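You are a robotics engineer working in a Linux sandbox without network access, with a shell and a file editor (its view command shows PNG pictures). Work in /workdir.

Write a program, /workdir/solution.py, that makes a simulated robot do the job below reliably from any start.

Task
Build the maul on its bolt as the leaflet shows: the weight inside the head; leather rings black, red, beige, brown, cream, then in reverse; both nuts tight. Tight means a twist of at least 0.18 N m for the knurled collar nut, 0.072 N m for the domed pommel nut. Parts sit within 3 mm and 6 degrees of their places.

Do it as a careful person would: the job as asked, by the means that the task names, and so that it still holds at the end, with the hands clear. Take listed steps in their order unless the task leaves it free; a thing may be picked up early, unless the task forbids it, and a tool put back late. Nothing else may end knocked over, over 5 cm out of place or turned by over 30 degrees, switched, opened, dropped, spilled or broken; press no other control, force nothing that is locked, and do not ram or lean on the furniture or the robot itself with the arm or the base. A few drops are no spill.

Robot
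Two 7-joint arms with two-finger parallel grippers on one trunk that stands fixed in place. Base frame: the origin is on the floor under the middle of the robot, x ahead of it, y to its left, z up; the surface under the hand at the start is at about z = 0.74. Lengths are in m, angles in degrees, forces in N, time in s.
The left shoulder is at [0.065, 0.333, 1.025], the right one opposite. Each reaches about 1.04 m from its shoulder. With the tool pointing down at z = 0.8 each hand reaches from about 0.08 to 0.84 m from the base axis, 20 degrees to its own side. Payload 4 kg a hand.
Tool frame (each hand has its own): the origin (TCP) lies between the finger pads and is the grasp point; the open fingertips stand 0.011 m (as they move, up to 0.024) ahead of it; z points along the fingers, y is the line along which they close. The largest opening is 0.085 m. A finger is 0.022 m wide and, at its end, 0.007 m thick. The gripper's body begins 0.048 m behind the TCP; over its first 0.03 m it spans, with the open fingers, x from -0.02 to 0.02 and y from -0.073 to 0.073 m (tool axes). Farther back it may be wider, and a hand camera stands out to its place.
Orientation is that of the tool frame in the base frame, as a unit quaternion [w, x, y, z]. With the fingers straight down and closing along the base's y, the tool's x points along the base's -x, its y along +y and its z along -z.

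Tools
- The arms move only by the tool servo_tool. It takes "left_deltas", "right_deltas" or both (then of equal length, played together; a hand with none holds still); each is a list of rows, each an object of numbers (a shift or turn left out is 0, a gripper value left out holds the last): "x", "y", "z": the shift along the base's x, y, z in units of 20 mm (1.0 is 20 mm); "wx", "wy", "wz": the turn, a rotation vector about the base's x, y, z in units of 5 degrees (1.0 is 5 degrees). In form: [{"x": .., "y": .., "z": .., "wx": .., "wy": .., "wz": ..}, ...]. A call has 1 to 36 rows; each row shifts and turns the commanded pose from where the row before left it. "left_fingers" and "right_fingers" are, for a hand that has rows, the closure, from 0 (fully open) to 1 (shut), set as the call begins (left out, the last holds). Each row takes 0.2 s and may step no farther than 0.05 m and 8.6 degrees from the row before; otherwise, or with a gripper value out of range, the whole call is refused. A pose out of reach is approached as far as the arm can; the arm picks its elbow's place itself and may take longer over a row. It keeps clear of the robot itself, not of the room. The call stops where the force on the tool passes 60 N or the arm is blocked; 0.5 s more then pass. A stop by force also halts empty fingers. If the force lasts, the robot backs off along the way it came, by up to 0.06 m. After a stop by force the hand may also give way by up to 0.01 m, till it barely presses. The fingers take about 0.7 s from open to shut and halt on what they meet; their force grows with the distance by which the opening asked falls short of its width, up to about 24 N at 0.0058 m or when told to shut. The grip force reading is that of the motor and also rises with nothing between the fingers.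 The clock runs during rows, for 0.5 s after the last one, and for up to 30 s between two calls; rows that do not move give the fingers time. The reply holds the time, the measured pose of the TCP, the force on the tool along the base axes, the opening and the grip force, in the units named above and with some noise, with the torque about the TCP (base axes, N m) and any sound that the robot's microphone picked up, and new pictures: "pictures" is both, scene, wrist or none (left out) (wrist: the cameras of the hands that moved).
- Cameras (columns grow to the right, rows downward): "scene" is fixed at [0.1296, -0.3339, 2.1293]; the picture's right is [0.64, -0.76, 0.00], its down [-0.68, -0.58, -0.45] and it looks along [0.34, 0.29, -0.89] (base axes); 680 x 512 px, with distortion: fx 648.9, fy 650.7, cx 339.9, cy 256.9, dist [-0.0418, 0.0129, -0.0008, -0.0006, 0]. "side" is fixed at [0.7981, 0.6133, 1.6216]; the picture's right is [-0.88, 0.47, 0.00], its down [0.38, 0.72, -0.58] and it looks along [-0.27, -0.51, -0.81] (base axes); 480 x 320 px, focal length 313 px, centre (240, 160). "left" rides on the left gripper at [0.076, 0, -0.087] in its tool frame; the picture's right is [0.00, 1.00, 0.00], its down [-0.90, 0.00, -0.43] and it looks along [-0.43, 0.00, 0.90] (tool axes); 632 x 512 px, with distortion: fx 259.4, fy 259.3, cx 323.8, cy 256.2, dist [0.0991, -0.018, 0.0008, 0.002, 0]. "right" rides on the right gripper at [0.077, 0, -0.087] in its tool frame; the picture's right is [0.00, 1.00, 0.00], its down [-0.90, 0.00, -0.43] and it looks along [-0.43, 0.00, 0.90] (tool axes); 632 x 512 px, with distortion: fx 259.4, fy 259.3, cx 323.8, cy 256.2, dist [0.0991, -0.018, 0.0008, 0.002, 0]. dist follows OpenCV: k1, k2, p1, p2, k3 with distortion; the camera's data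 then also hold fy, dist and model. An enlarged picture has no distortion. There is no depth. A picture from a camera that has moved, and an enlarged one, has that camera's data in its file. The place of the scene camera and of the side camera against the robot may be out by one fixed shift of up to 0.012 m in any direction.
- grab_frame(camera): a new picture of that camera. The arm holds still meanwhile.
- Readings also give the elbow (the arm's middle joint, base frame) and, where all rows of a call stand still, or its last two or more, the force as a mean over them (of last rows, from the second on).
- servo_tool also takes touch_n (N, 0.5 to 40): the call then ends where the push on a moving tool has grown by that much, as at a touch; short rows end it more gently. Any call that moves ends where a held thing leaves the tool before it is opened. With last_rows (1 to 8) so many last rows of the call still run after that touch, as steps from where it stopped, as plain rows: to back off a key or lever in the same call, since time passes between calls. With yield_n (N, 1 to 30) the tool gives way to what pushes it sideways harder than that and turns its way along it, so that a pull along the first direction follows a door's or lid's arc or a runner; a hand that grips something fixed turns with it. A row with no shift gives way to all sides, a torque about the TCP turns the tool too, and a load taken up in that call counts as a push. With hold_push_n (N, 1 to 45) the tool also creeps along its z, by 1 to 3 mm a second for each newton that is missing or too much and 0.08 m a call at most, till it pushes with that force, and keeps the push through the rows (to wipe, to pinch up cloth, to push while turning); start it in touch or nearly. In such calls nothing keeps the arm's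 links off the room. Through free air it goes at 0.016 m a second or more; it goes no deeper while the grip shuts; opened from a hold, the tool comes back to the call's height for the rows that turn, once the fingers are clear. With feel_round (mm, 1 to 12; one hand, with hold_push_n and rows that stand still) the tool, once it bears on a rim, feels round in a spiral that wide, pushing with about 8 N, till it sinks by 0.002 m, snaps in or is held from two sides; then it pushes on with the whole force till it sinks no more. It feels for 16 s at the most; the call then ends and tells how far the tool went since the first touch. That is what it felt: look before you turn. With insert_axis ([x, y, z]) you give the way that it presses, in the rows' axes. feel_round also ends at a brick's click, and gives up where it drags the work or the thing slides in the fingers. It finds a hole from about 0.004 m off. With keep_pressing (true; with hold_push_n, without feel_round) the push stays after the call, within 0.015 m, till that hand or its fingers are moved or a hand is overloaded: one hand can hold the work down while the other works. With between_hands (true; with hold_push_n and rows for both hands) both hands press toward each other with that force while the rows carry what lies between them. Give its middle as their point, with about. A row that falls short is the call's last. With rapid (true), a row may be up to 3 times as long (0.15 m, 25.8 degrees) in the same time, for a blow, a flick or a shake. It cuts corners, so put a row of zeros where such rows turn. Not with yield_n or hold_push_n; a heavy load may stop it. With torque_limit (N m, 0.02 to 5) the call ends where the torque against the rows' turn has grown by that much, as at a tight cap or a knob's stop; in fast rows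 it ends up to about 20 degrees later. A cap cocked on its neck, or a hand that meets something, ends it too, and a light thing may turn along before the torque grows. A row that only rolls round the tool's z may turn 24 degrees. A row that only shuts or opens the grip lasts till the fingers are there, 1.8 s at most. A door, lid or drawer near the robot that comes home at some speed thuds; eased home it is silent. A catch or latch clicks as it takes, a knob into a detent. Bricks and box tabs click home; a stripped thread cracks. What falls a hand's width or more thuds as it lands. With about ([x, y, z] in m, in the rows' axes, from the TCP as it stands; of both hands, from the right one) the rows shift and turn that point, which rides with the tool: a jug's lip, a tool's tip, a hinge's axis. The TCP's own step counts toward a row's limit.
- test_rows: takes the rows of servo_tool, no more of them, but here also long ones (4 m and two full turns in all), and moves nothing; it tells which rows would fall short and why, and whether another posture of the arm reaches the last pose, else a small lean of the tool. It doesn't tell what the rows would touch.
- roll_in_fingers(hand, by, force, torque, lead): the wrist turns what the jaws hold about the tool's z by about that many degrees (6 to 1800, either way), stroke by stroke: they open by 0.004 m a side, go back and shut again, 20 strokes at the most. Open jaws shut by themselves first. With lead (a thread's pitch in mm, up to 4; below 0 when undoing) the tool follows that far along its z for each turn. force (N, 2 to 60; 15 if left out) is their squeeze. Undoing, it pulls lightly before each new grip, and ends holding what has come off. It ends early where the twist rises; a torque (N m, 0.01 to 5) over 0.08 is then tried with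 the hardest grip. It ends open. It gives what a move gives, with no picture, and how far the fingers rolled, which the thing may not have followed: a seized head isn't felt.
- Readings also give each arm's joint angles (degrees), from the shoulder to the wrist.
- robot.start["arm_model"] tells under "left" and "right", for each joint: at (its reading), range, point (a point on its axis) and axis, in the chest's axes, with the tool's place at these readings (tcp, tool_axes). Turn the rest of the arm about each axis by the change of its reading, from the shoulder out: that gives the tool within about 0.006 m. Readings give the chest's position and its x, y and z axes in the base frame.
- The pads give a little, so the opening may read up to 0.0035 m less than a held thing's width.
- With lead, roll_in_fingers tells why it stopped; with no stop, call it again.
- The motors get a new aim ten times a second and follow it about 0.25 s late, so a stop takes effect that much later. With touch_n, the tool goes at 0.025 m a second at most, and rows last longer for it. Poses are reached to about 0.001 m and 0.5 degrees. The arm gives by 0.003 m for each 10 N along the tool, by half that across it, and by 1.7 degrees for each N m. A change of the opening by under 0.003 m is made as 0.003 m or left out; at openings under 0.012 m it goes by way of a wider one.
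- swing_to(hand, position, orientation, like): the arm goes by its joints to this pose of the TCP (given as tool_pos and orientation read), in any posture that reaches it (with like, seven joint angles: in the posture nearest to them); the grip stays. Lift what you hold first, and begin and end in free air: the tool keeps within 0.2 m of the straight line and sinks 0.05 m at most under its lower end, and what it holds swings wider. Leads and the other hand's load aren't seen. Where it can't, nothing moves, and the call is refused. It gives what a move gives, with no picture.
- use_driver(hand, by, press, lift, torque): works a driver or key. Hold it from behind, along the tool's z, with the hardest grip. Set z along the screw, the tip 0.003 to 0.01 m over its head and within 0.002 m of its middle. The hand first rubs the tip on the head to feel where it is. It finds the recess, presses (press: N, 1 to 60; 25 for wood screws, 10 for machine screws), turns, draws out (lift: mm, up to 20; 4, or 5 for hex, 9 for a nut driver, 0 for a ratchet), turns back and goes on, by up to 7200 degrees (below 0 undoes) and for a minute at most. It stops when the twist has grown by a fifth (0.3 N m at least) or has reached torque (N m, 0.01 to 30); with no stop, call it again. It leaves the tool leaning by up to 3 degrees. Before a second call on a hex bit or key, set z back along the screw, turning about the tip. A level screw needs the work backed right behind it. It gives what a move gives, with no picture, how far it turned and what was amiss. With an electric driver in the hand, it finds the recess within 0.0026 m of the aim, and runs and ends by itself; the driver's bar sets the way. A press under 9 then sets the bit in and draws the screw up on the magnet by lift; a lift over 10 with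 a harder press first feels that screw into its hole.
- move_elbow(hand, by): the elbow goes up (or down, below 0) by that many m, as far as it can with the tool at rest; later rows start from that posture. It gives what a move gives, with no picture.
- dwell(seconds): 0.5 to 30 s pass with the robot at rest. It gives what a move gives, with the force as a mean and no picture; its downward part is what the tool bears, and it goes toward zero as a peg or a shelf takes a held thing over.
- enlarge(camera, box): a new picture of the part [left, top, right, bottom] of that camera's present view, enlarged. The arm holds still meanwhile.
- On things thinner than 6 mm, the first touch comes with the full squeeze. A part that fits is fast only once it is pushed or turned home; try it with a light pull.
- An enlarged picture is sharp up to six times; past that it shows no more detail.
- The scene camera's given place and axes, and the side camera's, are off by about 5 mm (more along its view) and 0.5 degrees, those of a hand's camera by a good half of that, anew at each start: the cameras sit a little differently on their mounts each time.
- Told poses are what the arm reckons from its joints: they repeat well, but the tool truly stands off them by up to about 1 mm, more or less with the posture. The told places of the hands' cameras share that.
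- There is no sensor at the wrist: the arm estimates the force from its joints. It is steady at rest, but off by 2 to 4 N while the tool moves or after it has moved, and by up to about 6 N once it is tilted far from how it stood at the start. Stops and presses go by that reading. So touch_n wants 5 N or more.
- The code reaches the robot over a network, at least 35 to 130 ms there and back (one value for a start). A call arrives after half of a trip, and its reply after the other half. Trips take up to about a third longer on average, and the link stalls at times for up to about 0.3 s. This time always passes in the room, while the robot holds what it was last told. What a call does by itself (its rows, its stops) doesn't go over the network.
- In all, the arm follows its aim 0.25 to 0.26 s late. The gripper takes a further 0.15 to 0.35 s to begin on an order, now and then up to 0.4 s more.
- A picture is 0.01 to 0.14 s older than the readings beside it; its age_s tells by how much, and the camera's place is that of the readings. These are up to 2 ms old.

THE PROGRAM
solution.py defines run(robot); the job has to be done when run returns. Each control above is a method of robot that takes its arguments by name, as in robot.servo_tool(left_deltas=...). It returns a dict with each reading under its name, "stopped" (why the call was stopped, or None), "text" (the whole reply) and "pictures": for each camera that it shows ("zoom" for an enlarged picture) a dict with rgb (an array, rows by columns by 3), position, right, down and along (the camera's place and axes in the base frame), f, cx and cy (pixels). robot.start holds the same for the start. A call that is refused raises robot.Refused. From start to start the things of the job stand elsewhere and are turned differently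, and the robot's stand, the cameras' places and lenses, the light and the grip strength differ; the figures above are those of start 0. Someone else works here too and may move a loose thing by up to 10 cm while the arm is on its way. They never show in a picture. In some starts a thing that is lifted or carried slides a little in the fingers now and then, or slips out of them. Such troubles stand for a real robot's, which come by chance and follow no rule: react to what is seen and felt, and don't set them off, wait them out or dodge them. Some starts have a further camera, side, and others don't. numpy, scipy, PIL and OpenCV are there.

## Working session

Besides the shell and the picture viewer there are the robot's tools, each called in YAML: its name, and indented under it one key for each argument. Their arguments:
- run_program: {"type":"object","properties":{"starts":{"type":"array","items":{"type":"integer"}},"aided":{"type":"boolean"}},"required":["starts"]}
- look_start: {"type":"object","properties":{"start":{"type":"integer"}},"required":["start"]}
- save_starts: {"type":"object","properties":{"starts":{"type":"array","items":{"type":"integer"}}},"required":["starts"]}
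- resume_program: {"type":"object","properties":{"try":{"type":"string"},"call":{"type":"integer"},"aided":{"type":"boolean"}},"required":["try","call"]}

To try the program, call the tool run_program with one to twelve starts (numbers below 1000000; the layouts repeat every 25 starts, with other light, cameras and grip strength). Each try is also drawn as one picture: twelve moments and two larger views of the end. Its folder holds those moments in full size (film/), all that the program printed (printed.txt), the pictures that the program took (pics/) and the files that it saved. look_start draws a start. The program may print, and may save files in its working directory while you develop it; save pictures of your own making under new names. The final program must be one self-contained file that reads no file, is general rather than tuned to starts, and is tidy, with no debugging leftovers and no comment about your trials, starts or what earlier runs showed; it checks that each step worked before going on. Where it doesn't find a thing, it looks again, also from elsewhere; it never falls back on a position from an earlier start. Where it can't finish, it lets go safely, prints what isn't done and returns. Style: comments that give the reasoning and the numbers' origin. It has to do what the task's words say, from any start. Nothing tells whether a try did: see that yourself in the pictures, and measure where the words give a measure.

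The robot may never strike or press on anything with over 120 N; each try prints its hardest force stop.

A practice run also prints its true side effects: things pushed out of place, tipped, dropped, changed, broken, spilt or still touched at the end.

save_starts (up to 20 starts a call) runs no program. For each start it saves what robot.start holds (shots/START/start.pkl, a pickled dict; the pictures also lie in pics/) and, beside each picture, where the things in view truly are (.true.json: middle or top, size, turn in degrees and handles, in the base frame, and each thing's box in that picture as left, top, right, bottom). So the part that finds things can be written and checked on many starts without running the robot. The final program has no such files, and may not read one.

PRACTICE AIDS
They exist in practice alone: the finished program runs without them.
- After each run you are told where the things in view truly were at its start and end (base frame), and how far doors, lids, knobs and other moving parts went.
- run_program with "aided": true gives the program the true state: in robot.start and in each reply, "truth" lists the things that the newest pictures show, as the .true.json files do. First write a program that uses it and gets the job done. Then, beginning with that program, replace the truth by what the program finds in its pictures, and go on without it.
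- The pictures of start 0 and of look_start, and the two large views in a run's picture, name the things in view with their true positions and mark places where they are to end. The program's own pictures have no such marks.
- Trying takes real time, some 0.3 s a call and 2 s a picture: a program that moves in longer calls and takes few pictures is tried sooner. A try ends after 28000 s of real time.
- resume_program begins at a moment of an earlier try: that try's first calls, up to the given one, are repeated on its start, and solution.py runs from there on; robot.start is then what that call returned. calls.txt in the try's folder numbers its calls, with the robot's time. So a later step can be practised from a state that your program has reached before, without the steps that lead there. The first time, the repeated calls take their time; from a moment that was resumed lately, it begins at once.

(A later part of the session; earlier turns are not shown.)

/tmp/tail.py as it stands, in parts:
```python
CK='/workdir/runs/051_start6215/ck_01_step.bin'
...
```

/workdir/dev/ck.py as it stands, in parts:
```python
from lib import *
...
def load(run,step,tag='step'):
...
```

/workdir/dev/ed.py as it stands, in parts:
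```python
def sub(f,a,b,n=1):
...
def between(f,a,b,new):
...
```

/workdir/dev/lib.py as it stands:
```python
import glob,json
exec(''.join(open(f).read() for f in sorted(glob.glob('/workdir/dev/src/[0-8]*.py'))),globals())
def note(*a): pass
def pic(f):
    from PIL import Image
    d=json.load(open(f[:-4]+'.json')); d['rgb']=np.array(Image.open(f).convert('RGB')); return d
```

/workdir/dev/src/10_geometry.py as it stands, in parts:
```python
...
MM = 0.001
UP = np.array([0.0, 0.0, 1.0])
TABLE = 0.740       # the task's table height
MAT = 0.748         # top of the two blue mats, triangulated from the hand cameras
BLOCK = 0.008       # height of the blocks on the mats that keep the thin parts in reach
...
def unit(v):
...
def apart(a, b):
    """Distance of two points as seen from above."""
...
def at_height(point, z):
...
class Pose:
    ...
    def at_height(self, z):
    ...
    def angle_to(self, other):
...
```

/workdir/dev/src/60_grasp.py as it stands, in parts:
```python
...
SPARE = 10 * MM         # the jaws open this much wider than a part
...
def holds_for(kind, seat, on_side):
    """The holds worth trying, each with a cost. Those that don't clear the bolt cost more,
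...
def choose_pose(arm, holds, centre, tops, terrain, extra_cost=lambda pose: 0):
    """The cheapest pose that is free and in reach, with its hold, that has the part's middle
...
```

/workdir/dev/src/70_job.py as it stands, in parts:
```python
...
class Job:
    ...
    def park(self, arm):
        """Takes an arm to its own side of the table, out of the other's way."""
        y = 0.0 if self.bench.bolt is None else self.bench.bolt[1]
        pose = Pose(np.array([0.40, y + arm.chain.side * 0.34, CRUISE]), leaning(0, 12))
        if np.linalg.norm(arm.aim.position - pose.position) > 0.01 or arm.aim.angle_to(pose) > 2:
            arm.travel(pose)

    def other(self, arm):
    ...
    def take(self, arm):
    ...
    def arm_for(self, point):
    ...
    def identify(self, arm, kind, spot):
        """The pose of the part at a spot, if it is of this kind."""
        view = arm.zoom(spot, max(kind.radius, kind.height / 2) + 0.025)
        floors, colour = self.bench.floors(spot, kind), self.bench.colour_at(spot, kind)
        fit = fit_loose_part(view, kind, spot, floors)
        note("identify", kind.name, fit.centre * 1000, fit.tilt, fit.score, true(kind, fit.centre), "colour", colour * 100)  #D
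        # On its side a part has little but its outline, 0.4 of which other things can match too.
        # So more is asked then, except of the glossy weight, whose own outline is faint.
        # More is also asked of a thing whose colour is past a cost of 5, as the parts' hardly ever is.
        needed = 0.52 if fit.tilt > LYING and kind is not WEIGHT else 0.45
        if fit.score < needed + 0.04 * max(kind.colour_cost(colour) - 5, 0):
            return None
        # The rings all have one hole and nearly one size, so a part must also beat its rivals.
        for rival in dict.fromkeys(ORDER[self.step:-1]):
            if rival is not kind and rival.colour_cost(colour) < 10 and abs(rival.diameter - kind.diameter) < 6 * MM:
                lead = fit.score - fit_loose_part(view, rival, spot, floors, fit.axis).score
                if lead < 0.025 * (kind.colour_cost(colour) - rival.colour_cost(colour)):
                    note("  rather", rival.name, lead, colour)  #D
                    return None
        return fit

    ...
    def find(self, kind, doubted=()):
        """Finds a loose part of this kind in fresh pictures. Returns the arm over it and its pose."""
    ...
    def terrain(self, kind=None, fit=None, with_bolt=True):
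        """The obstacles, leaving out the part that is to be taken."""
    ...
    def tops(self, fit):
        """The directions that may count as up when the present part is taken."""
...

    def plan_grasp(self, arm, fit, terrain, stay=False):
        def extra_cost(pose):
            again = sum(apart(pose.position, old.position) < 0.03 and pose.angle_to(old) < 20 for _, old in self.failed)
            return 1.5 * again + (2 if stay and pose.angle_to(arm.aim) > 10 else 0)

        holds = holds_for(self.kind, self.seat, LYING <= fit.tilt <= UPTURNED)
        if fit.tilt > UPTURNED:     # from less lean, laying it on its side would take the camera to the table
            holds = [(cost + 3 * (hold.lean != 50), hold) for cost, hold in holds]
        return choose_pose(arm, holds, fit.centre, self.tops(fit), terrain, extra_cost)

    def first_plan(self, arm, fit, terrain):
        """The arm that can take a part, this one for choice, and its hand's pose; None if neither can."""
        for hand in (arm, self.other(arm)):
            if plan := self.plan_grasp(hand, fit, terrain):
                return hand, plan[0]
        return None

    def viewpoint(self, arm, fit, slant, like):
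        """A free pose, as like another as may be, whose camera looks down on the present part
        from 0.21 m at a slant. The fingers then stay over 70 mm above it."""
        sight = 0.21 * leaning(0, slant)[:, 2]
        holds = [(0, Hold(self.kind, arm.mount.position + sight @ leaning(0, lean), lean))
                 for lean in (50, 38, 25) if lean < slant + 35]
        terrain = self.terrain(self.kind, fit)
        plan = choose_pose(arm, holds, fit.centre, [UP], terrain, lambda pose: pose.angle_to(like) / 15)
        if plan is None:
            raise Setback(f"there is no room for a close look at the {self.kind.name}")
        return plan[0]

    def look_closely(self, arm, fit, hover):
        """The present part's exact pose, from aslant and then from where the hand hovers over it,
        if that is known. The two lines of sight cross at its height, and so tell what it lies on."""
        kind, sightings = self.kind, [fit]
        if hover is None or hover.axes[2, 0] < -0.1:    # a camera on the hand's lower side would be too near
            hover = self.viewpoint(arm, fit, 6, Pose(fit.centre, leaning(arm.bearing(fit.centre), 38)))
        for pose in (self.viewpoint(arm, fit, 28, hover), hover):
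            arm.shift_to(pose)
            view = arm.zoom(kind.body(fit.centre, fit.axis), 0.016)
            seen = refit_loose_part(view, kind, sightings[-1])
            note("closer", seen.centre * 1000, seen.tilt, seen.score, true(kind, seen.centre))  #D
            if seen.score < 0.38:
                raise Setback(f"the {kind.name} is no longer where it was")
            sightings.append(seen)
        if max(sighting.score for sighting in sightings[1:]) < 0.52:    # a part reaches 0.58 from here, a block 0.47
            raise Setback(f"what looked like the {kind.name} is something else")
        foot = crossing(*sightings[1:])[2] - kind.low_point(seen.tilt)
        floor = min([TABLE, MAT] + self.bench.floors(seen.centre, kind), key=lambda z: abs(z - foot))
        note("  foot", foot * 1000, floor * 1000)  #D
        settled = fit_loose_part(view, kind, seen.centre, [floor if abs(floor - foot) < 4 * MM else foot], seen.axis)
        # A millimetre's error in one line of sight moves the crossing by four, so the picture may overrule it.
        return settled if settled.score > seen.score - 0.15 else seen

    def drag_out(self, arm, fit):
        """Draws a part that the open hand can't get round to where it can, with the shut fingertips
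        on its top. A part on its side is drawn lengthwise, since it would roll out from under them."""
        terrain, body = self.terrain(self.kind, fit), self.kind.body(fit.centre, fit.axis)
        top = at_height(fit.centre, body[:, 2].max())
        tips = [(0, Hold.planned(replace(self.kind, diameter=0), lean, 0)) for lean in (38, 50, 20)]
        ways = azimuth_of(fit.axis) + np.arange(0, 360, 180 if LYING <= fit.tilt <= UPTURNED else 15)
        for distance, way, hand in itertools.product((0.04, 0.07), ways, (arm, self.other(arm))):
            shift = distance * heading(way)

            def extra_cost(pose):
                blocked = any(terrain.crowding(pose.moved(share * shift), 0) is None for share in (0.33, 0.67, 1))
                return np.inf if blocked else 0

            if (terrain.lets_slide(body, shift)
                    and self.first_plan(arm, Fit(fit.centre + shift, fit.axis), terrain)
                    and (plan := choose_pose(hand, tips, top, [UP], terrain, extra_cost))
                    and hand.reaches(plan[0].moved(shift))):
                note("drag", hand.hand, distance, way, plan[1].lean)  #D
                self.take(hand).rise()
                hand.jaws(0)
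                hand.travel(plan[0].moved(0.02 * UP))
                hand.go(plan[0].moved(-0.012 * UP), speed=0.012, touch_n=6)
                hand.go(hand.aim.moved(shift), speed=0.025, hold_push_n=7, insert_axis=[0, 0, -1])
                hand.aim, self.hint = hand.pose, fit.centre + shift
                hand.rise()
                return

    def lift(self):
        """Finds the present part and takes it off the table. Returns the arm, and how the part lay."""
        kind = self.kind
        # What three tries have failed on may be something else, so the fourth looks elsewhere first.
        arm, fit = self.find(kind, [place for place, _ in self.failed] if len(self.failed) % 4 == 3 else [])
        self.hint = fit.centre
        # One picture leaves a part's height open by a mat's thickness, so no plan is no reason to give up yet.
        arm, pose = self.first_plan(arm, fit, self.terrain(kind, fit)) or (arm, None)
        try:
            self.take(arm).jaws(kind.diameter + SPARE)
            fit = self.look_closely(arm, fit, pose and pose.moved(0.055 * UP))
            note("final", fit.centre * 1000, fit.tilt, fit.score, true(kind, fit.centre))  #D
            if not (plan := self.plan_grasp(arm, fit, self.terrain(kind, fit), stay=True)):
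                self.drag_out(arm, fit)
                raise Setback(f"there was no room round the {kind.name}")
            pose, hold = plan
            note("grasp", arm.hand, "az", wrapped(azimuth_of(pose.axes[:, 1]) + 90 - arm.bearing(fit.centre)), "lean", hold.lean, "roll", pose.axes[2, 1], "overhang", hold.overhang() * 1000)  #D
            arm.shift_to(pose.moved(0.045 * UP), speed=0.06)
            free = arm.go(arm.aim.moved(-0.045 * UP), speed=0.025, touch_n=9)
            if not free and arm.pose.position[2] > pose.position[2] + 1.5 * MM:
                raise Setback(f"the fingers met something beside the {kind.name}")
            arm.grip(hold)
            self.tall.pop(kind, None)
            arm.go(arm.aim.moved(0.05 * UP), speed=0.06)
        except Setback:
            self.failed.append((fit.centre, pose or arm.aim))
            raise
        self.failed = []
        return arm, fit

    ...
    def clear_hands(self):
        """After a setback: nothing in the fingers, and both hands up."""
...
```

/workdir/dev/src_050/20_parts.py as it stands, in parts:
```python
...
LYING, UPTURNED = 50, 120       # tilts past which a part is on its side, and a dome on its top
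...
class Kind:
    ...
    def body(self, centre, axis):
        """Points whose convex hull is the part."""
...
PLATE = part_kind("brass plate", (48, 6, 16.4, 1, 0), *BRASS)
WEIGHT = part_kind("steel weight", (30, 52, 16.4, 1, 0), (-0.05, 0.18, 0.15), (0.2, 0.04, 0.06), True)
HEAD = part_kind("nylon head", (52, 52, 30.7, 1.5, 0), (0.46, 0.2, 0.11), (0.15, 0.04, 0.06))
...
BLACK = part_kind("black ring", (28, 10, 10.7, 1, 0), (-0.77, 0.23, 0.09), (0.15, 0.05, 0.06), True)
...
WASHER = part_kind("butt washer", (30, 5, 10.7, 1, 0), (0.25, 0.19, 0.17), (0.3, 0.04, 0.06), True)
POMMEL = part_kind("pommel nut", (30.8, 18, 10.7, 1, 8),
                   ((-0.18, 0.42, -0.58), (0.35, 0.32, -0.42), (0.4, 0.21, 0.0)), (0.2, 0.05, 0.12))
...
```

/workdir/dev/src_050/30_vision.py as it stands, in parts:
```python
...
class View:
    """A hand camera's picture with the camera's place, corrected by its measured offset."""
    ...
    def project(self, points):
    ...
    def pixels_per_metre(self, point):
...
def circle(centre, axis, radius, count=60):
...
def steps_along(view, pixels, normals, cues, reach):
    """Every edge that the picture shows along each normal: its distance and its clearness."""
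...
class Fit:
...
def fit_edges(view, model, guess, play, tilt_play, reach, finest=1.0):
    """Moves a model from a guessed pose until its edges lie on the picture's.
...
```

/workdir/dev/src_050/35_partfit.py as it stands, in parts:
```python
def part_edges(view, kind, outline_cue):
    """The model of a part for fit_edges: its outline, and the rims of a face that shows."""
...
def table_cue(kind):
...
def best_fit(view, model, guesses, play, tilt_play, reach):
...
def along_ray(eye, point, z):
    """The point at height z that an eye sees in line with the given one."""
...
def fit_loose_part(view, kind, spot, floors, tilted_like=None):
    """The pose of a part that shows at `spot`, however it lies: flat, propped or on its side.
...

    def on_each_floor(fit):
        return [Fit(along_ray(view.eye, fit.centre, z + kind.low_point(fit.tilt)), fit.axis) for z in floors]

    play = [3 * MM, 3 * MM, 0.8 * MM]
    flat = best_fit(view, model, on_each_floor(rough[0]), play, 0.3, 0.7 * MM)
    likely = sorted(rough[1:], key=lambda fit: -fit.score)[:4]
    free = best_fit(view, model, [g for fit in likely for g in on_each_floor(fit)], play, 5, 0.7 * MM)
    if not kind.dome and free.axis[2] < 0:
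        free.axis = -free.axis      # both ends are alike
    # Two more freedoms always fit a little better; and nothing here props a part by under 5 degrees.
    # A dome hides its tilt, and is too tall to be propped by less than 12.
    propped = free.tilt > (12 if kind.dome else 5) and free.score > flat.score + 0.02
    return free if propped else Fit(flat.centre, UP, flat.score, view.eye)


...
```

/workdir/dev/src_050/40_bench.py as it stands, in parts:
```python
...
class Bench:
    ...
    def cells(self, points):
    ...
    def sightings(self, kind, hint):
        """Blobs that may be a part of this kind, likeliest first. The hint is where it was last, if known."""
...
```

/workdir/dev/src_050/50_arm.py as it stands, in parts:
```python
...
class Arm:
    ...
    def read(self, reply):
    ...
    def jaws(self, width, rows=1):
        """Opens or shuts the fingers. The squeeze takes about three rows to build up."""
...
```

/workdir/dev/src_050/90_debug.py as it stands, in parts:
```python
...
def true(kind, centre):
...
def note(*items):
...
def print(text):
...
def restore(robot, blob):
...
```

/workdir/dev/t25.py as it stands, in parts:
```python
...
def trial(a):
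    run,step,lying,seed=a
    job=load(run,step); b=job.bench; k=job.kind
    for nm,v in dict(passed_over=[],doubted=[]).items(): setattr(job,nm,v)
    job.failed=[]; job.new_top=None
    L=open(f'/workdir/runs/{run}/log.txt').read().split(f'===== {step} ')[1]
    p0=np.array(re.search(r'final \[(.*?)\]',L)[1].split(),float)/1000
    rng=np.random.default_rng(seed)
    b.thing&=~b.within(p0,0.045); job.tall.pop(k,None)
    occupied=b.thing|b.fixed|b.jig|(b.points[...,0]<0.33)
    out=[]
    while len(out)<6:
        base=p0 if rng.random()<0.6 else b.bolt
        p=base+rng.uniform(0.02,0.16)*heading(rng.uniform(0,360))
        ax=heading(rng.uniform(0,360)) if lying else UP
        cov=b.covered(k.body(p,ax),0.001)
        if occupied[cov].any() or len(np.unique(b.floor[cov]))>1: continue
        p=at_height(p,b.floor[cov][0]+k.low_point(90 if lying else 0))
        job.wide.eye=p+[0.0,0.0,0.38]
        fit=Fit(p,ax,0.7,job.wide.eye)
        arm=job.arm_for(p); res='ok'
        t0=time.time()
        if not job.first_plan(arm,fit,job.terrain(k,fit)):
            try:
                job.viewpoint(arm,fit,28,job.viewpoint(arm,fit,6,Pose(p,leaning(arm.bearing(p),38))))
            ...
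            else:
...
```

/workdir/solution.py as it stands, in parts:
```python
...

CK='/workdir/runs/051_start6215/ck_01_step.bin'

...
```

```bash
cd /workdir; python3 dev/mont.py view/m.png 4 0.6 runs/052_start6215/pics/{124_zoom,149_zoom,165_right,166_zoom,167_zoom,172_zoom,177_zoom,185_zoom}.png
```

```text
(no output)
```

View /workdir/view/m.png

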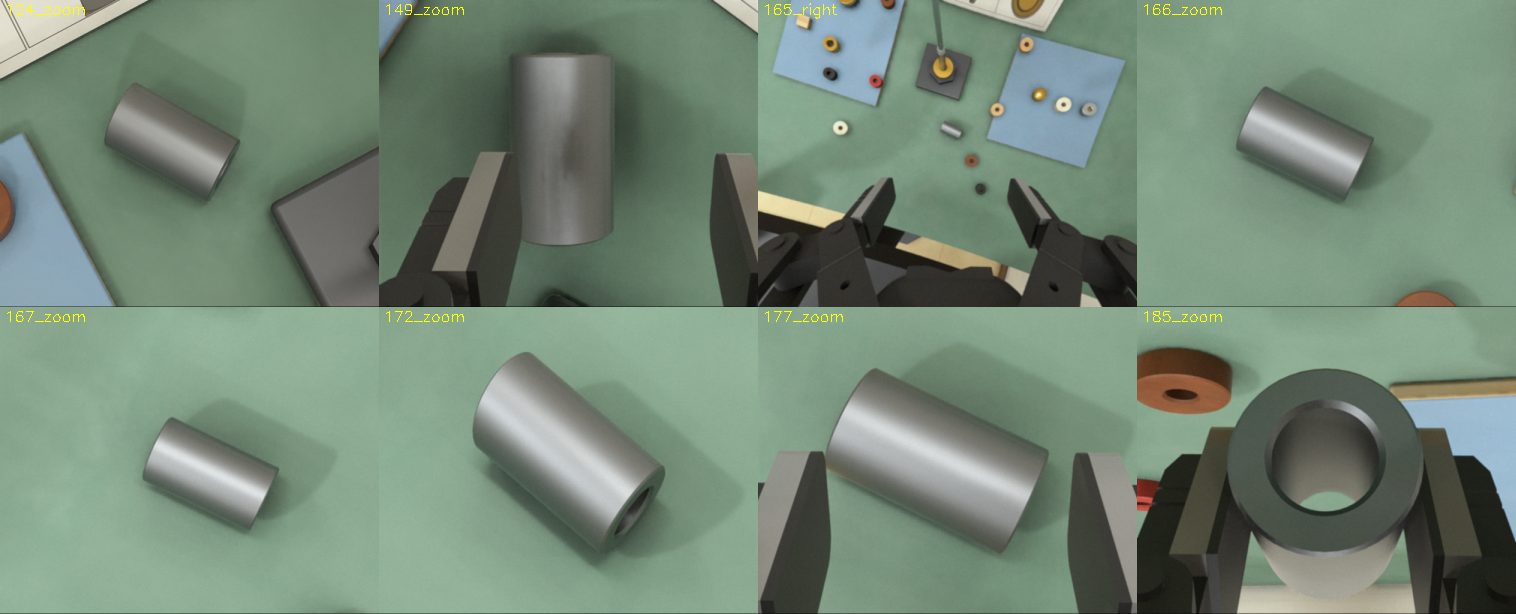

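```bash
cd /workdir/dev; cat > t26.py <<'E'
from ck import *
job=load('051_start6215',1)
out=[]
for n,arm,spot in (('124',job.left,(.772,-.037)),('166',job.right,(.541,-.187)),('167',job.right,(.541,-.187)),('172',job.right,(.541,-.187)),('177',job.right,(.541,-.187)),('149',job.right,(.773,-.037))):
    p=pic(f'/workdir/runs/052_start6215/pics/{n}_zoom.png'); v=View(p,arm.offset)
    s=along_ray(v.eye,at_height(spot,.755),MAT)
    fit=fit_loose_part(v,WEIGHT,s,[TABLE])
    model=part_edges(v,WEIGHT,table_cue(WEIGHT))
    free=fit_edges(v,model,fit,[.003,.003,.01],5,1.5*MM)
    pts,nrm,cues=model(fit.centre,fit.axis); px=v.project(pts)
    d,c=steps_along(v,px,nrm,cues,3); w=max(1,.18*MM*v.pixels_per_metre(fit.centre)); pull=(c*np.exp(-.5*(d/w)**2)).max(1)
    print(n,(fit.centre*1000).round(1),round(fit.tilt,1),round(fit.score,3),len(pts),'outline',pull[:90].mean().round(2),'free',(free.centre*1000).round(1),round(free.score,3))
    im=p['rgb'].copy(); c0=v.project(fit.centre); k=2.2 if n in('124','166','167') else 1.3
    M=np.array([[k,0,250-k*c0[0]],[0,k,250-k*c0[1]]]); im=cv2.warpAffine(im,M,(500,500))
    for q,u in zip(px,pull): cv2.circle(im,tuple(int(x) for x in M@np.append(q,1)),2,(int(255*(1-u)),int(255*u),0),-1)
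    out.append(im)
cv2.imwrite('/workdir/view/m.png',np.vstack([np.hstack(out[:3]),np.hstack(out[3:])])[...,::-1])
E
OMP_NUM_THREADS=1 python3 t26.py
```

```text
124 [772.4 -37.5 755.9] 87.3 0.548 90 outline 0.55 free [774.7 -38.2 748.9] 0.598
166 [ 540.1 -187.6  756.3] 87.2 0.327 90 outline 0.33 free [ 541.7 -186.9  748.1] 0.353
167 [ 540.2 -187.4  756.2] 88.1 0.331 90 outline 0.26 free [ 542.  -187.   747.5] 0.38
172 [ 540.3 -189.4  754.8] 89.3 0.548 225 outline 0.51 free [ 540.7 -189.2  753.9] 0.581
177 [ 540.2 -186.8  754.9] 87.2 0.549 90 outline 0.55 free [ 540.5 -186.5  753.6] 0.642
149 [773.3 -37.1 755.1] 89.4 0.496 90 outline 0.49 free [773.3 -37.2 754.8] 0.502
```

View /workdir/view/m.png

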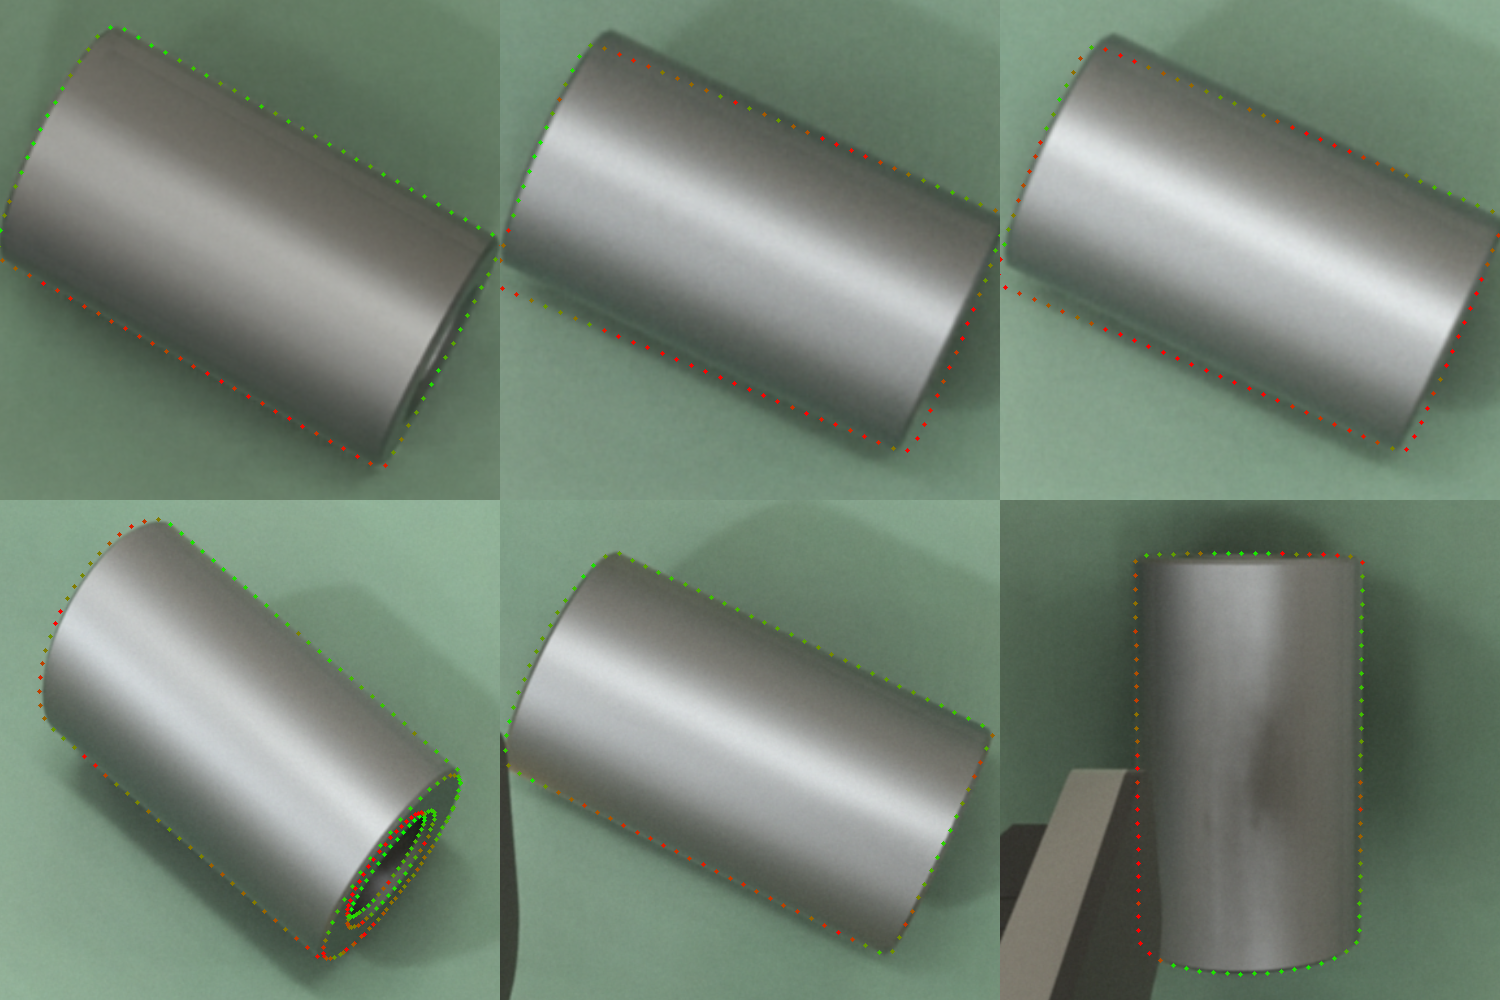

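```bash
cd /workdir/dev; python3 - <<'E'
import json
for t in json.load(open('/workdir/shots/0/pics/000_side.true.json')):
    if 'weight' in t['name'] or 'nylon' in t['name']: print({k:t[k] for k in t if k!='box'})
E
cat > t27.py <<'E'
from ck import *
import re,glob,pickle
data=[]
for f in sorted(glob.glob('/workdir/runs/04[3-6]_start*/ck_01_step.bin'))+['/workdir/runs/051_start6215/ck_01_step.bin']:
    run=f.split('/')[3]; L=open(f'/workdir/runs/{run}/log.txt').read()
    try: part=L.split('===== 1 ')[1].split('===== 2 ')[0]
    except IndexError: continue
    m=re.search(r'final \[(.*?)\] (\S+)',part)
    if not m or float(m[2])<50: continue
    p=np.array(m[1].split(),float)/1000; job=load(run,1); floor=job.bench.floor[job.bench.cells(p)]; p[2]=floor+.015
    n=0
    for g in sorted(glob.glob(f'/workdir/runs/{run}/pics/*_zoom.png'),key=lambda s:int(s.split('/')[-1].split('_')[0]))[:40]:
        d=json.load(open(g[:-4]+'.json')); eye=np.array(d['position'])
        if np.linalg.norm(eye-p)<0.15: continue
        P=pic(g); arm=job.arm_for(p); v=View(P,arm.offset)
        if np.linalg.norm(v.project(p)-[316,256])<70 and n<4: data.append((g,arm.offset,p,floor)); n+=1
job=load('051_start6215',1)
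for n,arm,spot in (('124',job.left,(.773,-.037)),('166',job.right,(.541,-.186)),('167',job.right,(.541,-.186)),('172',job.right,(.541,-.186)),('177',job.right,(.541,-.186)),('149',job.right,(.773,-.037))):
    data.append((f'/workdir/runs/052_start6215/pics/{n}_zoom.png',arm.offset,at_height(spot,.755),TABLE))
pickle.dump(data,open('/tmp/lw.pkl','wb')); print(len(data))
views=[(View(pic(g),o),p,fl) for g,o,p,fl in data]
for h in (52,51.4,51,50.5):
    k=replace(WEIGHT,height=h*MM); r=[]
    for v,p,fl in views:
        fit=fit_loose_part(v,k,along_ray(v.eye,p,MAT),[fl]); r.append((fit.score,apart(along_ray(v.eye,fit.centre,p[2]),p)*1000,fit.tilt))
    r=np.array(r); print(h,'mean',r[:,0].mean().round(3),'scores',np.sort(r[:,0])[:8].round(2),'err',np.sort(r[:,1])[-6:].round(1))
E
time OMP_NUM_THREADS=1 python3 t27.py
```

```text
34
52 mean 0.574 scores [0.31 0.32 0.36 0.36 0.46 0.46 0.48 0.49] err [2.  2.1 2.1 2.7 2.8 3.5]
51.4 mean 0.611 scores [0.39 0.39 0.45 0.46 0.47 0.48 0.5  0.5 ] err [2.4 2.5 2.6 2.7 2.8 3.8]
51 mean 0.612 scores [0.4  0.42 0.45 0.46 0.46 0.47 0.5  0.52] err [2.  2.  2.4 2.4 2.4 3.9]
50.5 mean 0.618 scores [0.47 0.47 0.48 0.48 0.53 0.53 0.55 0.55] err [1.9 2.  2.1 2.1 2.4 4.2]Traceback (most recent call last):
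  File "<stdin>", line 3, in <module>
TypeError: string indices must be integers, not 'str'

real	2m28.990s
user	2m27.120s
sys	0m0.236s
```

```bash
cd /workdir/dev; python3 - <<'E'
import json,glob
d=json.load(open('/workdir/shots/0/pics/000_side.true.json')); print(type(d), list(d)[:5])
for t in d.get('things',[]):
    if 'weight' in t['name'] or 'nylon' in t['name']: print({k:t[k] for k in t if k!='box'})
E
cat > t28.py <<'E'
from ck import *
import pickle
data=pickle.load(open('/tmp/lw.pkl','rb'))
views=[(View(pic(g),o),p,fl) for g,o,p,fl in data]
base=[fit_loose_part(v,WEIGHT,along_ray(v.eye,p,MAT),[fl]) for v,p,fl in views]
play=[3*MM,3*MM,.8*MM]
for h in (52,51):
  k=replace(WEIGHT,height=h*MM)
  for lat in ((0,),(0,-1.5,1.5),(0,-1,1,-2,2)):
    r=[]
    for (v,p,fl),f in zip(views,base):
        side=unit(np.cross(f.axis,UP)); m=part_edges(v,k,table_cue(k))
        fit=best_fit(v,m,[Fit(f.centre+s*MM*side,f.axis) for s in lat],play,5,.7*MM)
        r.append((fit.score,abs((along_ray(v.eye,fit.centre,p[2])-p)@side)*1000))
    r=np.array(r); print(h,lat,'mean',r[:,0].mean().round(3),'scores',np.sort(r[:,0])[:8].round(2),'side err',np.sort(r[:,1])[-6:].round(1))
E
time OMP_NUM_THREADS=1 python3 t28.py
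```

```text
<class 'dict'> ['time_s', 'things']
{'name': 'nylon head', 'centre': [0.561, 0.3, 0.774], 'size': [0.052, 0.052, 0.052], 'yaw': -129.0, 'tilt': 0, 'foot_top_z': [0.748, 0.8]}
{'name': 'steel weight', 'centre': [0.756, 0.413, 0.774], 'size': [0.03, 0.03, 0.052], 'yaw': -73.0, 'tilt': 0, 'foot_top_z': [0.748, 0.8]}
52 (0,) mean 0.583 scores [0.31 0.32 0.37 0.37 0.43 0.44 0.44 0.46] side err [1.2 1.4 1.6 1.7 1.8 2.6]
52 (0, -1.5, 1.5) mean 0.601 scores [0.41 0.42 0.42 0.43 0.45 0.47 0.49 0.5 ] side err [1.1 1.3 1.4 1.6 1.7 1.7]
52 (0, -1, 1, -2, 2) mean 0.601 scores [0.42 0.42 0.43 0.43 0.44 0.45 0.48 0.49] side err [1.1 1.3 1.4 1.6 1.7 1.7]
51 (0,) mean 0.604 scores [0.35 0.36 0.39 0.44 0.46 0.46 0.49 0.5 ] side err [1.2 1.4 1.6 1.7 1.8 2.6]
51 (0, -1.5, 1.5) mean 0.618 scores [0.46 0.47 0.47 0.49 0.49 0.49 0.5  0.52] side err [1.1 1.4 1.6 1.7 1.7 2.6]
51 (0, -1, 1, -2, 2) mean 0.621 scores [0.46 0.47 0.48 0.5  0.5  0.52 0.53 0.53] side err [1.3 1.4 1.5 1.6 1.7 1.7]
real	0m40.503s
user	0m40.290s
sys	0m0.080s
```

```bash
cd /workdir/dev; python3 - <<'E'
from ed import *
sub('20_parts.py','(30, 52, 16.4, 1, 0)','(30, 51.6, 16.4, 1, 0)')
sub('35_partfit.py','''    if not kind.dome and free.axis[2] < 0:''','''    if kind is WEIGHT and free.tilt > LYING:
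        # Its flanks mirror the table, so the fit may have settled on the shadow's edge beside one.
        aside = 1.5 * MM * unit(np.cross(free.axis, UP))
        free = best_fit(view, model, [Fit(free.centre + n * aside, free.axis) for n in (0, 1, -1)], play, 5, 0.7 * MM)
    if not kind.dome and free.axis[2] < 0:''')
sub('70_job.py','''        # On its side a part has little but its outline, 0.4 of which other things can match too.
        # So more is asked then, except of the glossy weight, whose own outline is faint.
        # More is also asked of a thing whose colour is past a cost of 5, as the parts' hardly ever is.
        needed = 0.52 if fit.tilt > LYING and kind is not WEIGHT else 0.45
''','''        # On its side a part has little but its outline, nearly half of which a wooden block matches too.
        # So more is asked then, but less of the weight, whose flanks are faint and whose size is its own.
        # More is also asked where the colour's cost is past 5, as a true part's hardly ever is.
        needed = 0.45 if fit.tilt < LYING else 0.37 if kind is WEIGHT else 0.52
''')
between('70_job.py','    def plan_grasp(self, arm, fit, terrain, stay=False):','    def viewpoint(','''    def plan_grasp(self, arm, fit, terrain, stay=False):
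        """The arm that can take a part, this one for choice, with its pose and hold; None if neither can."""
        def extra_cost(pose):
            again = sum(apart(pose.position, old.position) < 0.03 and pose.angle_to(old) < 20 for _, old in self.failed)
            return 1.5 * again + (2 if stay and pose.angle_to(arm.aim) > 10 else 0)

        holds = holds_for(self.kind, self.seat, LYING <= fit.tilt <= UPTURNED)
        if fit.tilt > UPTURNED:     # from less lean, laying it on its side would take the camera to the table
            holds = [(cost + 3 * (hold.lean != 50), hold) for cost, hold in holds]
        for hand in (arm, self.other(arm)):
            if plan := choose_pose(hand, holds, fit.centre, self.tops(fit), terrain, extra_cost):
                return hand, *plan
        return None

''')
sub('70_job.py','''        if max(sighting.score for sighting in sightings[1:]) < 0.52:    # a part reaches 0.58 from here, a block 0.47
''','''        # From so near, a wooden block scores 0.47 at most, and any part but the weight 0.58 at least.
        if kind is not WEIGHT and max(sighting.score for sighting in sightings[1:]) < 0.52:
''')
sub('70_job.py','[floor if abs(floor - foot) < 4 * MM else foot]','[floor if foot < floor + 4 * MM else foot]')
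sub('70_job.py','and self.first_plan(arm, Fit(','and self.plan_grasp(arm, Fit(')
sub('70_job.py','''        arm, pose = self.first_plan(arm, fit, self.terrain(kind, fit)) or (arm, None)
''','''        arm, pose, _ = self.plan_grasp(arm, fit, self.terrain(kind, fit)) or (arm, None, None)
''')
sub('70_job.py','''            pose, hold = plan
            note("grasp"''','''            if plan[0] is not arm:
                self.take(plan[0]).jaws(kind.diameter + SPARE)
            arm, pose, hold = plan
            note("grasp"''')
E
sed -i 's/job.first_plan(/job.plan_grasp(/' t25.py
cat > x11.py <<'E'

def run(robot):
    job, extra = restore(robot, open(CK, "rb").read())
    job.thread_left = 0; job.tight = False
    for a in job.arms: a.read(robot.start); a.aim = a.pose
    job.failed, job.threading, job.new_top = [], None, None
    start = job.step
    for kind in (WEIGHT, BLACK, PLATE, POMMEL, WASHER, HEAD):
        global ORDER_SAVE
        Job.kind = property(lambda self, kind=kind: kind)
        job.hint = job.tall[kind].centre if kind in job.tall else None
        try:
            for n in range(2):
                arm, fit = job.find(kind)
                job.hint = fit.centre
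                job.take(arm).jaws(kind.diameter + SPARE)
                fit = job.look_closely(arm, fit, None)
                note("AT", kind.name, fit.centre * 1000, fit.tilt)
                if n == 0:
                    job.drag_out(arm, fit)
                    note("WANT", job.hint * 1000, "F", arm.reply[arm.hand + "_wrist_force"])
                job.clear_hands()
        except (Setback, Unfinished, robot.Refused) as e:
            note("TROUBLE", e); job.clear_hands()
E
./res.sh 051_start6215 1 x11.py
```

```text
1877 ../solution.py
call 77 118.5 s servo_tool
```

resume_program:
  try: "051_start6215"
  call: 77

```text
start 6215: the program ran to its end; ended at 384 s after 168 calls; force stops 0; side effects: none; picture: runs/053_start6215/film.png
truly, at the start (base frame, m): brass head plate middle [0.675, 0.225, 0.759], turned -90.0 degrees; nylon head middle [0.824, 0.269, 0.771], turned 159.0 degrees; brass head plate middle [0.765, 0.145, 0.759], turned -90.0 degrees; steel weight middle [0.722, -0.015, 0.755], turned -176.0 degrees; black leather ring middle [0.416, -0.304, 0.745], turned -130.0 degrees; red leather ring middle [0.598, 0.032, 0.753], turned -101.0 degrees; beige leather ring middle [0.788, -0.296, 0.753], turned 89.0 degrees; brown leather ring middle [0.787, 0.054, 0.753], turned -91.0 degrees; cream leather ring middle [0.678, -0.427, 0.753], turned 144.0 degrees; cream leather ring middle [0.46, 0.085, 0.745], turned -175.0 degrees; brown leather ring middle [0.48, -0.258, 0.745], turned -31.0 degrees; beige leather ring middle [0.623, -0.279, 0.753], turned -30.0 degrees; red leather ring middle [0.408, -0.396, 0.745], turned 165.0 degrees; black leather ring middle [0.579, 0.139, 0.753], turned -118.0 degrees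; butt washer middle [0.682, -0.484, 0.758], turned -90.0 degrees; knurled collar nut middle [0.646, 0.152, 0.754], turned -86.0 degrees
truly, at the end (base frame, m): brass head plate middle [0.675, -0.121, 0.767], turned -118.0 degrees; nylon head middle [0.837, 0.28, 0.771], turned 160.0 degrees; brass head plate middle [0.797, 0.161, 0.758], turned -87.0 degrees; steel weight middle [0.722, -0.015, 0.755], turned -176.0 degrees; black leather ring middle [0.416, -0.304, 0.745], turned -130.0 degrees; red leather ring middle [0.621, 0.036, 0.753], turned -99.0 degrees; beige leather ring middle [0.788, -0.296, 0.753], turned 89.0 degrees; brown leather ring middle [0.809, 0.065, 0.753], turned -89.0 degrees; cream leather ring middle [0.678, -0.427, 0.753], turned 144.0 degrees; cream leather ring middle [0.46, 0.085, 0.745], turned -175.0 degrees; brown leather ring middle [0.48, -0.258, 0.745], turned -31.0 degrees; beige leather ring middle [0.623, -0.279, 0.753], turned -30.0 degrees; red leather ring middle [0.408, -0.396, 0.745], turned 165.0 degrees; black leather ring middle [0.63, 0.161, 0.753], turned -115.0 degrees; butt washer middle [0.718, -0.485, 0.75], turned -94.0 degrees; knurled collar nut middle [0.665, 0.158, 0.754], turned -84.0 degrees
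```

```bash
cd /workdir/runs; d=$(ls -dt */ | head -1); echo $d; grep -v -E "^(closer|identify|  foot)" $d/log.txt | cut -c1-170 | head -60
```

```text
053_start6215/
AT steel weight [722.8 -16.8 754.8] 89.8
WANT [722.6 -17.7 754.8] F [-2.9 -0.8 -0.5]
AT steel weight [722.8 -16.6 754.9] 90.0
AT black ring [579.8 137.3 752.9] 0
drag left 0.04 30.0 50
left STOP stopped in row 13 (left hand): the force on the tool changed by as much as was asked; the commanded pose now l [0.569 0.142 0.780] [-1.8 -3.6 1.1]
   miss [-0.5 -2.1 -0.1] 8 0.025
   miss [0.0 1.5 -3.8] 7 0.22
WANT [614.5 157.3 752.9] F [-3.0 -2.7 -1.6]
AT black ring [613.3 155.0 753.1] 0
AT brass plate [766.8 143.1 759.2] 0
drag left 0.04 30.0 20
left STOP stopped in row 13 (left hand): the force on the tool changed by as much as was asked; the commanded pose now l [0.765 0.143 0.784] [0.4 -2.1 1.9]
   miss [-0.3 -1.6 -2.3] 8 0.025
   miss [0.9 2.0 -6.5] 7 0.22
WANT [801.4 163.1 759.2] F [-0.4 -2.4 -0.6]
AT brass plate [797.9 159.3 757.9] 17.6
AT pommel nut [687.3 -367.6 757.3] 0
drag right 0.04 0 20
right STOP stopped in row 12 (right hand): the force on the tool changed by as much as was asked; the commanded pose now  [0.686 -0.367 0.793] [0.4 -1.6 0.8]
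   miss [-2.0 -0.2 -7.1] 6 0.22
WANT [727.3 -367.6 757.3] F [0.0 -2.8 -1.2]
AT pommel nut [728.5 -367.8 757.0] 0
AT butt washer [681.9 -486.4 758.6] 0
drag right 0.04 0 38
right STOP stopped in row 11 (right hand): the force on the tool changed by as much as was asked; the commanded pose now  [0.675 -0.485 0.788] [-0.6 -2.7 2.8]
   miss [-0.3 0.0 -9.0] 8 0.025
WANT [721.9 -486.4 758.6] F [0.8 -2.6 -0.2]
AT butt washer [717.8 -487.5 750.6] 0
AT nylon head [838.2 278.1 771.0] 11.8
WANT [838.5 277.5 770.8] F [-2.0 -2.9 -2.4]
AT nylon head [838.6 278.3 771.1] 11.7
```

```bash
cd /workdir/dev; python3 - <<'E'
from ed import *
sub('70_job.py','''        top = at_height(fit.centre, body[:, 2].max())
''','''        top, on_side = at_height(fit.centre, body[:, 2].max()), LYING <= fit.tilt <= UPTURNED
        if 0 < fit.tilt < LYING or body[:, 2].min() > MAT + BLOCK / 2:
            return      # it is propped or on a block, and would take the loose mat along
''')
sub('70_job.py','180 if LYING <= fit.tilt <= UPTURNED else 15','180 if on_side else 15')
sub('70_job.py','''                hand.aim, self.hint = hand.pose, fit.centre + shift
''','''                hand.aim, self.hint = hand.pose, fit.centre + shift     # the push has moved the commanded pose
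''')
E
./build.sh; sed -n '/def drag_out/,/def set_down/p' src/70_job.py | grep -v '#D$'; cp -r src src_054
```

```text
1853 ../solution.py
    def drag_out(self, arm, fit):
        """Draws a part that the open hand can't get round to where it can, with the shut fingertips
        on its top. A part on its side is drawn lengthwise, since it would roll out from under them."""
        terrain, body = self.terrain(self.kind, fit), self.kind.body(fit.centre, fit.axis)
        top, on_side = at_height(fit.centre, body[:, 2].max()), LYING <= fit.tilt <= UPTURNED
        if 0 < fit.tilt < LYING or body[:, 2].min() > MAT + BLOCK / 2:
            return      # it is propped or on a block, and would take the loose mat along
        tips = [(0, Hold.planned(replace(self.kind, diameter=0), lean, 0)) for lean in (38, 50, 20)]
        ways = azimuth_of(fit.axis) + np.arange(0, 360, 180 if on_side else 15)
        for distance, way, hand in itertools.product((0.04, 0.07), ways, (arm, self.other(arm))):
            shift = distance * heading(way)

            def extra_cost(pose):
                blocked = any(terrain.crowding(pose.moved(share * shift), 0) is None for share in (0.33, 0.67, 1))
                return np.inf if blocked else 0

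            if (terrain.lets_slide(body, shift)
                    and self.plan_grasp(arm, Fit(fit.centre + shift, fit.axis), terrain)
                    and (plan := choose_pose(hand, tips, top, [UP], terrain, extra_cost))
                    and hand.reaches(plan[0].moved(shift))):
                self.take(hand).rise()
                hand.jaws(0)
                hand.travel(plan[0].moved(0.02 * UP))
                hand.go(plan[0].moved(-0.012 * UP), speed=0.012, touch_n=6)
                hand.go(hand.aim.moved(shift), speed=0.025, hold_push_n=7, insert_axis=[0, 0, -1])
                hand.aim, self.hint = hand.pose, fit.centre + shift     # the push has moved the commanded pose
                hand.rise()
                return

    def lift(self):
        """Finds the present part and takes it off the table. Returns the arm, and how the part lay."""
        kind = self.kind
        # What three tries have failed on may be something else, so the fourth looks elsewhere first.
        arm, fit = self.find(kind, [place for place, _ in self.failed] if len(self.failed) % 4 == 3 else [])
        self.hint = fit.centre
        # One picture leaves a part's height open by a mat's thickness, so no plan is no reason to give up yet.
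        arm, pose, _ = self.plan_grasp(arm, fit, self.terrain(kind, fit)) or (arm, None, None)
        try:
            self.take(arm).jaws(kind.diameter + SPARE)
            fit = self.look_closely(arm, fit, pose and pose.moved(0.055 * UP))
            if not (plan := self.plan_grasp(arm, fit, self.terrain(kind, fit), stay=True)):
                self.drag_out(arm, fit)
                raise Setback(f"there was no room round the {kind.name}")
            if plan[0] is not arm:
                self.take(plan[0]).jaws(kind.diameter + SPARE)
            arm, pose, hold = plan
            arm.shift_to(pose.moved(0.045 * UP), speed=0.06)
            free = arm.go(arm.aim.moved(-0.045 * UP), speed=0.025, touch_n=9)
            if not free and arm.pose.position[2] > pose.position[2] + 1.5 * MM:
                raise Setback(f"the fingers met something beside the {kind.name}")
            arm.grip(hold)
            self.tall.pop(kind, None)
            arm.go(arm.aim.moved(0.05 * UP), speed=0.06)
        except Setback:
            self.failed.append((fit.centre, pose or arm.aim))
            raise
        self.failed = []
        return arm, fit

    def pick(self):
        """Takes the present part up and looks at how it sits. Returns the arm if that will do
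        for the bolt; else the part is set down so that it can be taken better."""
        arm, fit = self.lift()
        kind, hold = self.kind, arm.load
        if fit.tilt > UPTURNED or hold.lean > STEEPEST:
            top = self.set_down(arm, on_side=True)
            self.new_top = None if self.new_top is None else top
            return None
        self.new_top = None
        view = arm.zoom(arm.pose.to_base(kind.body(hold.middle, hold.frame[:, 2])), 0.008)
        seen, score = measure_hold(view, arm.pose, hold, 4)
        if score > 0.4:
            arm.load = seen
            # A dome hides its tilt, so it is sure to sit straight only if it was taken standing.
            if seen.clears_bolt(self.seat) and not (kind.dome and fit.tilt > 0):
                return arm
        self.set_down(arm)
        return None

    def set_down(self, arm, on_side=False):
```

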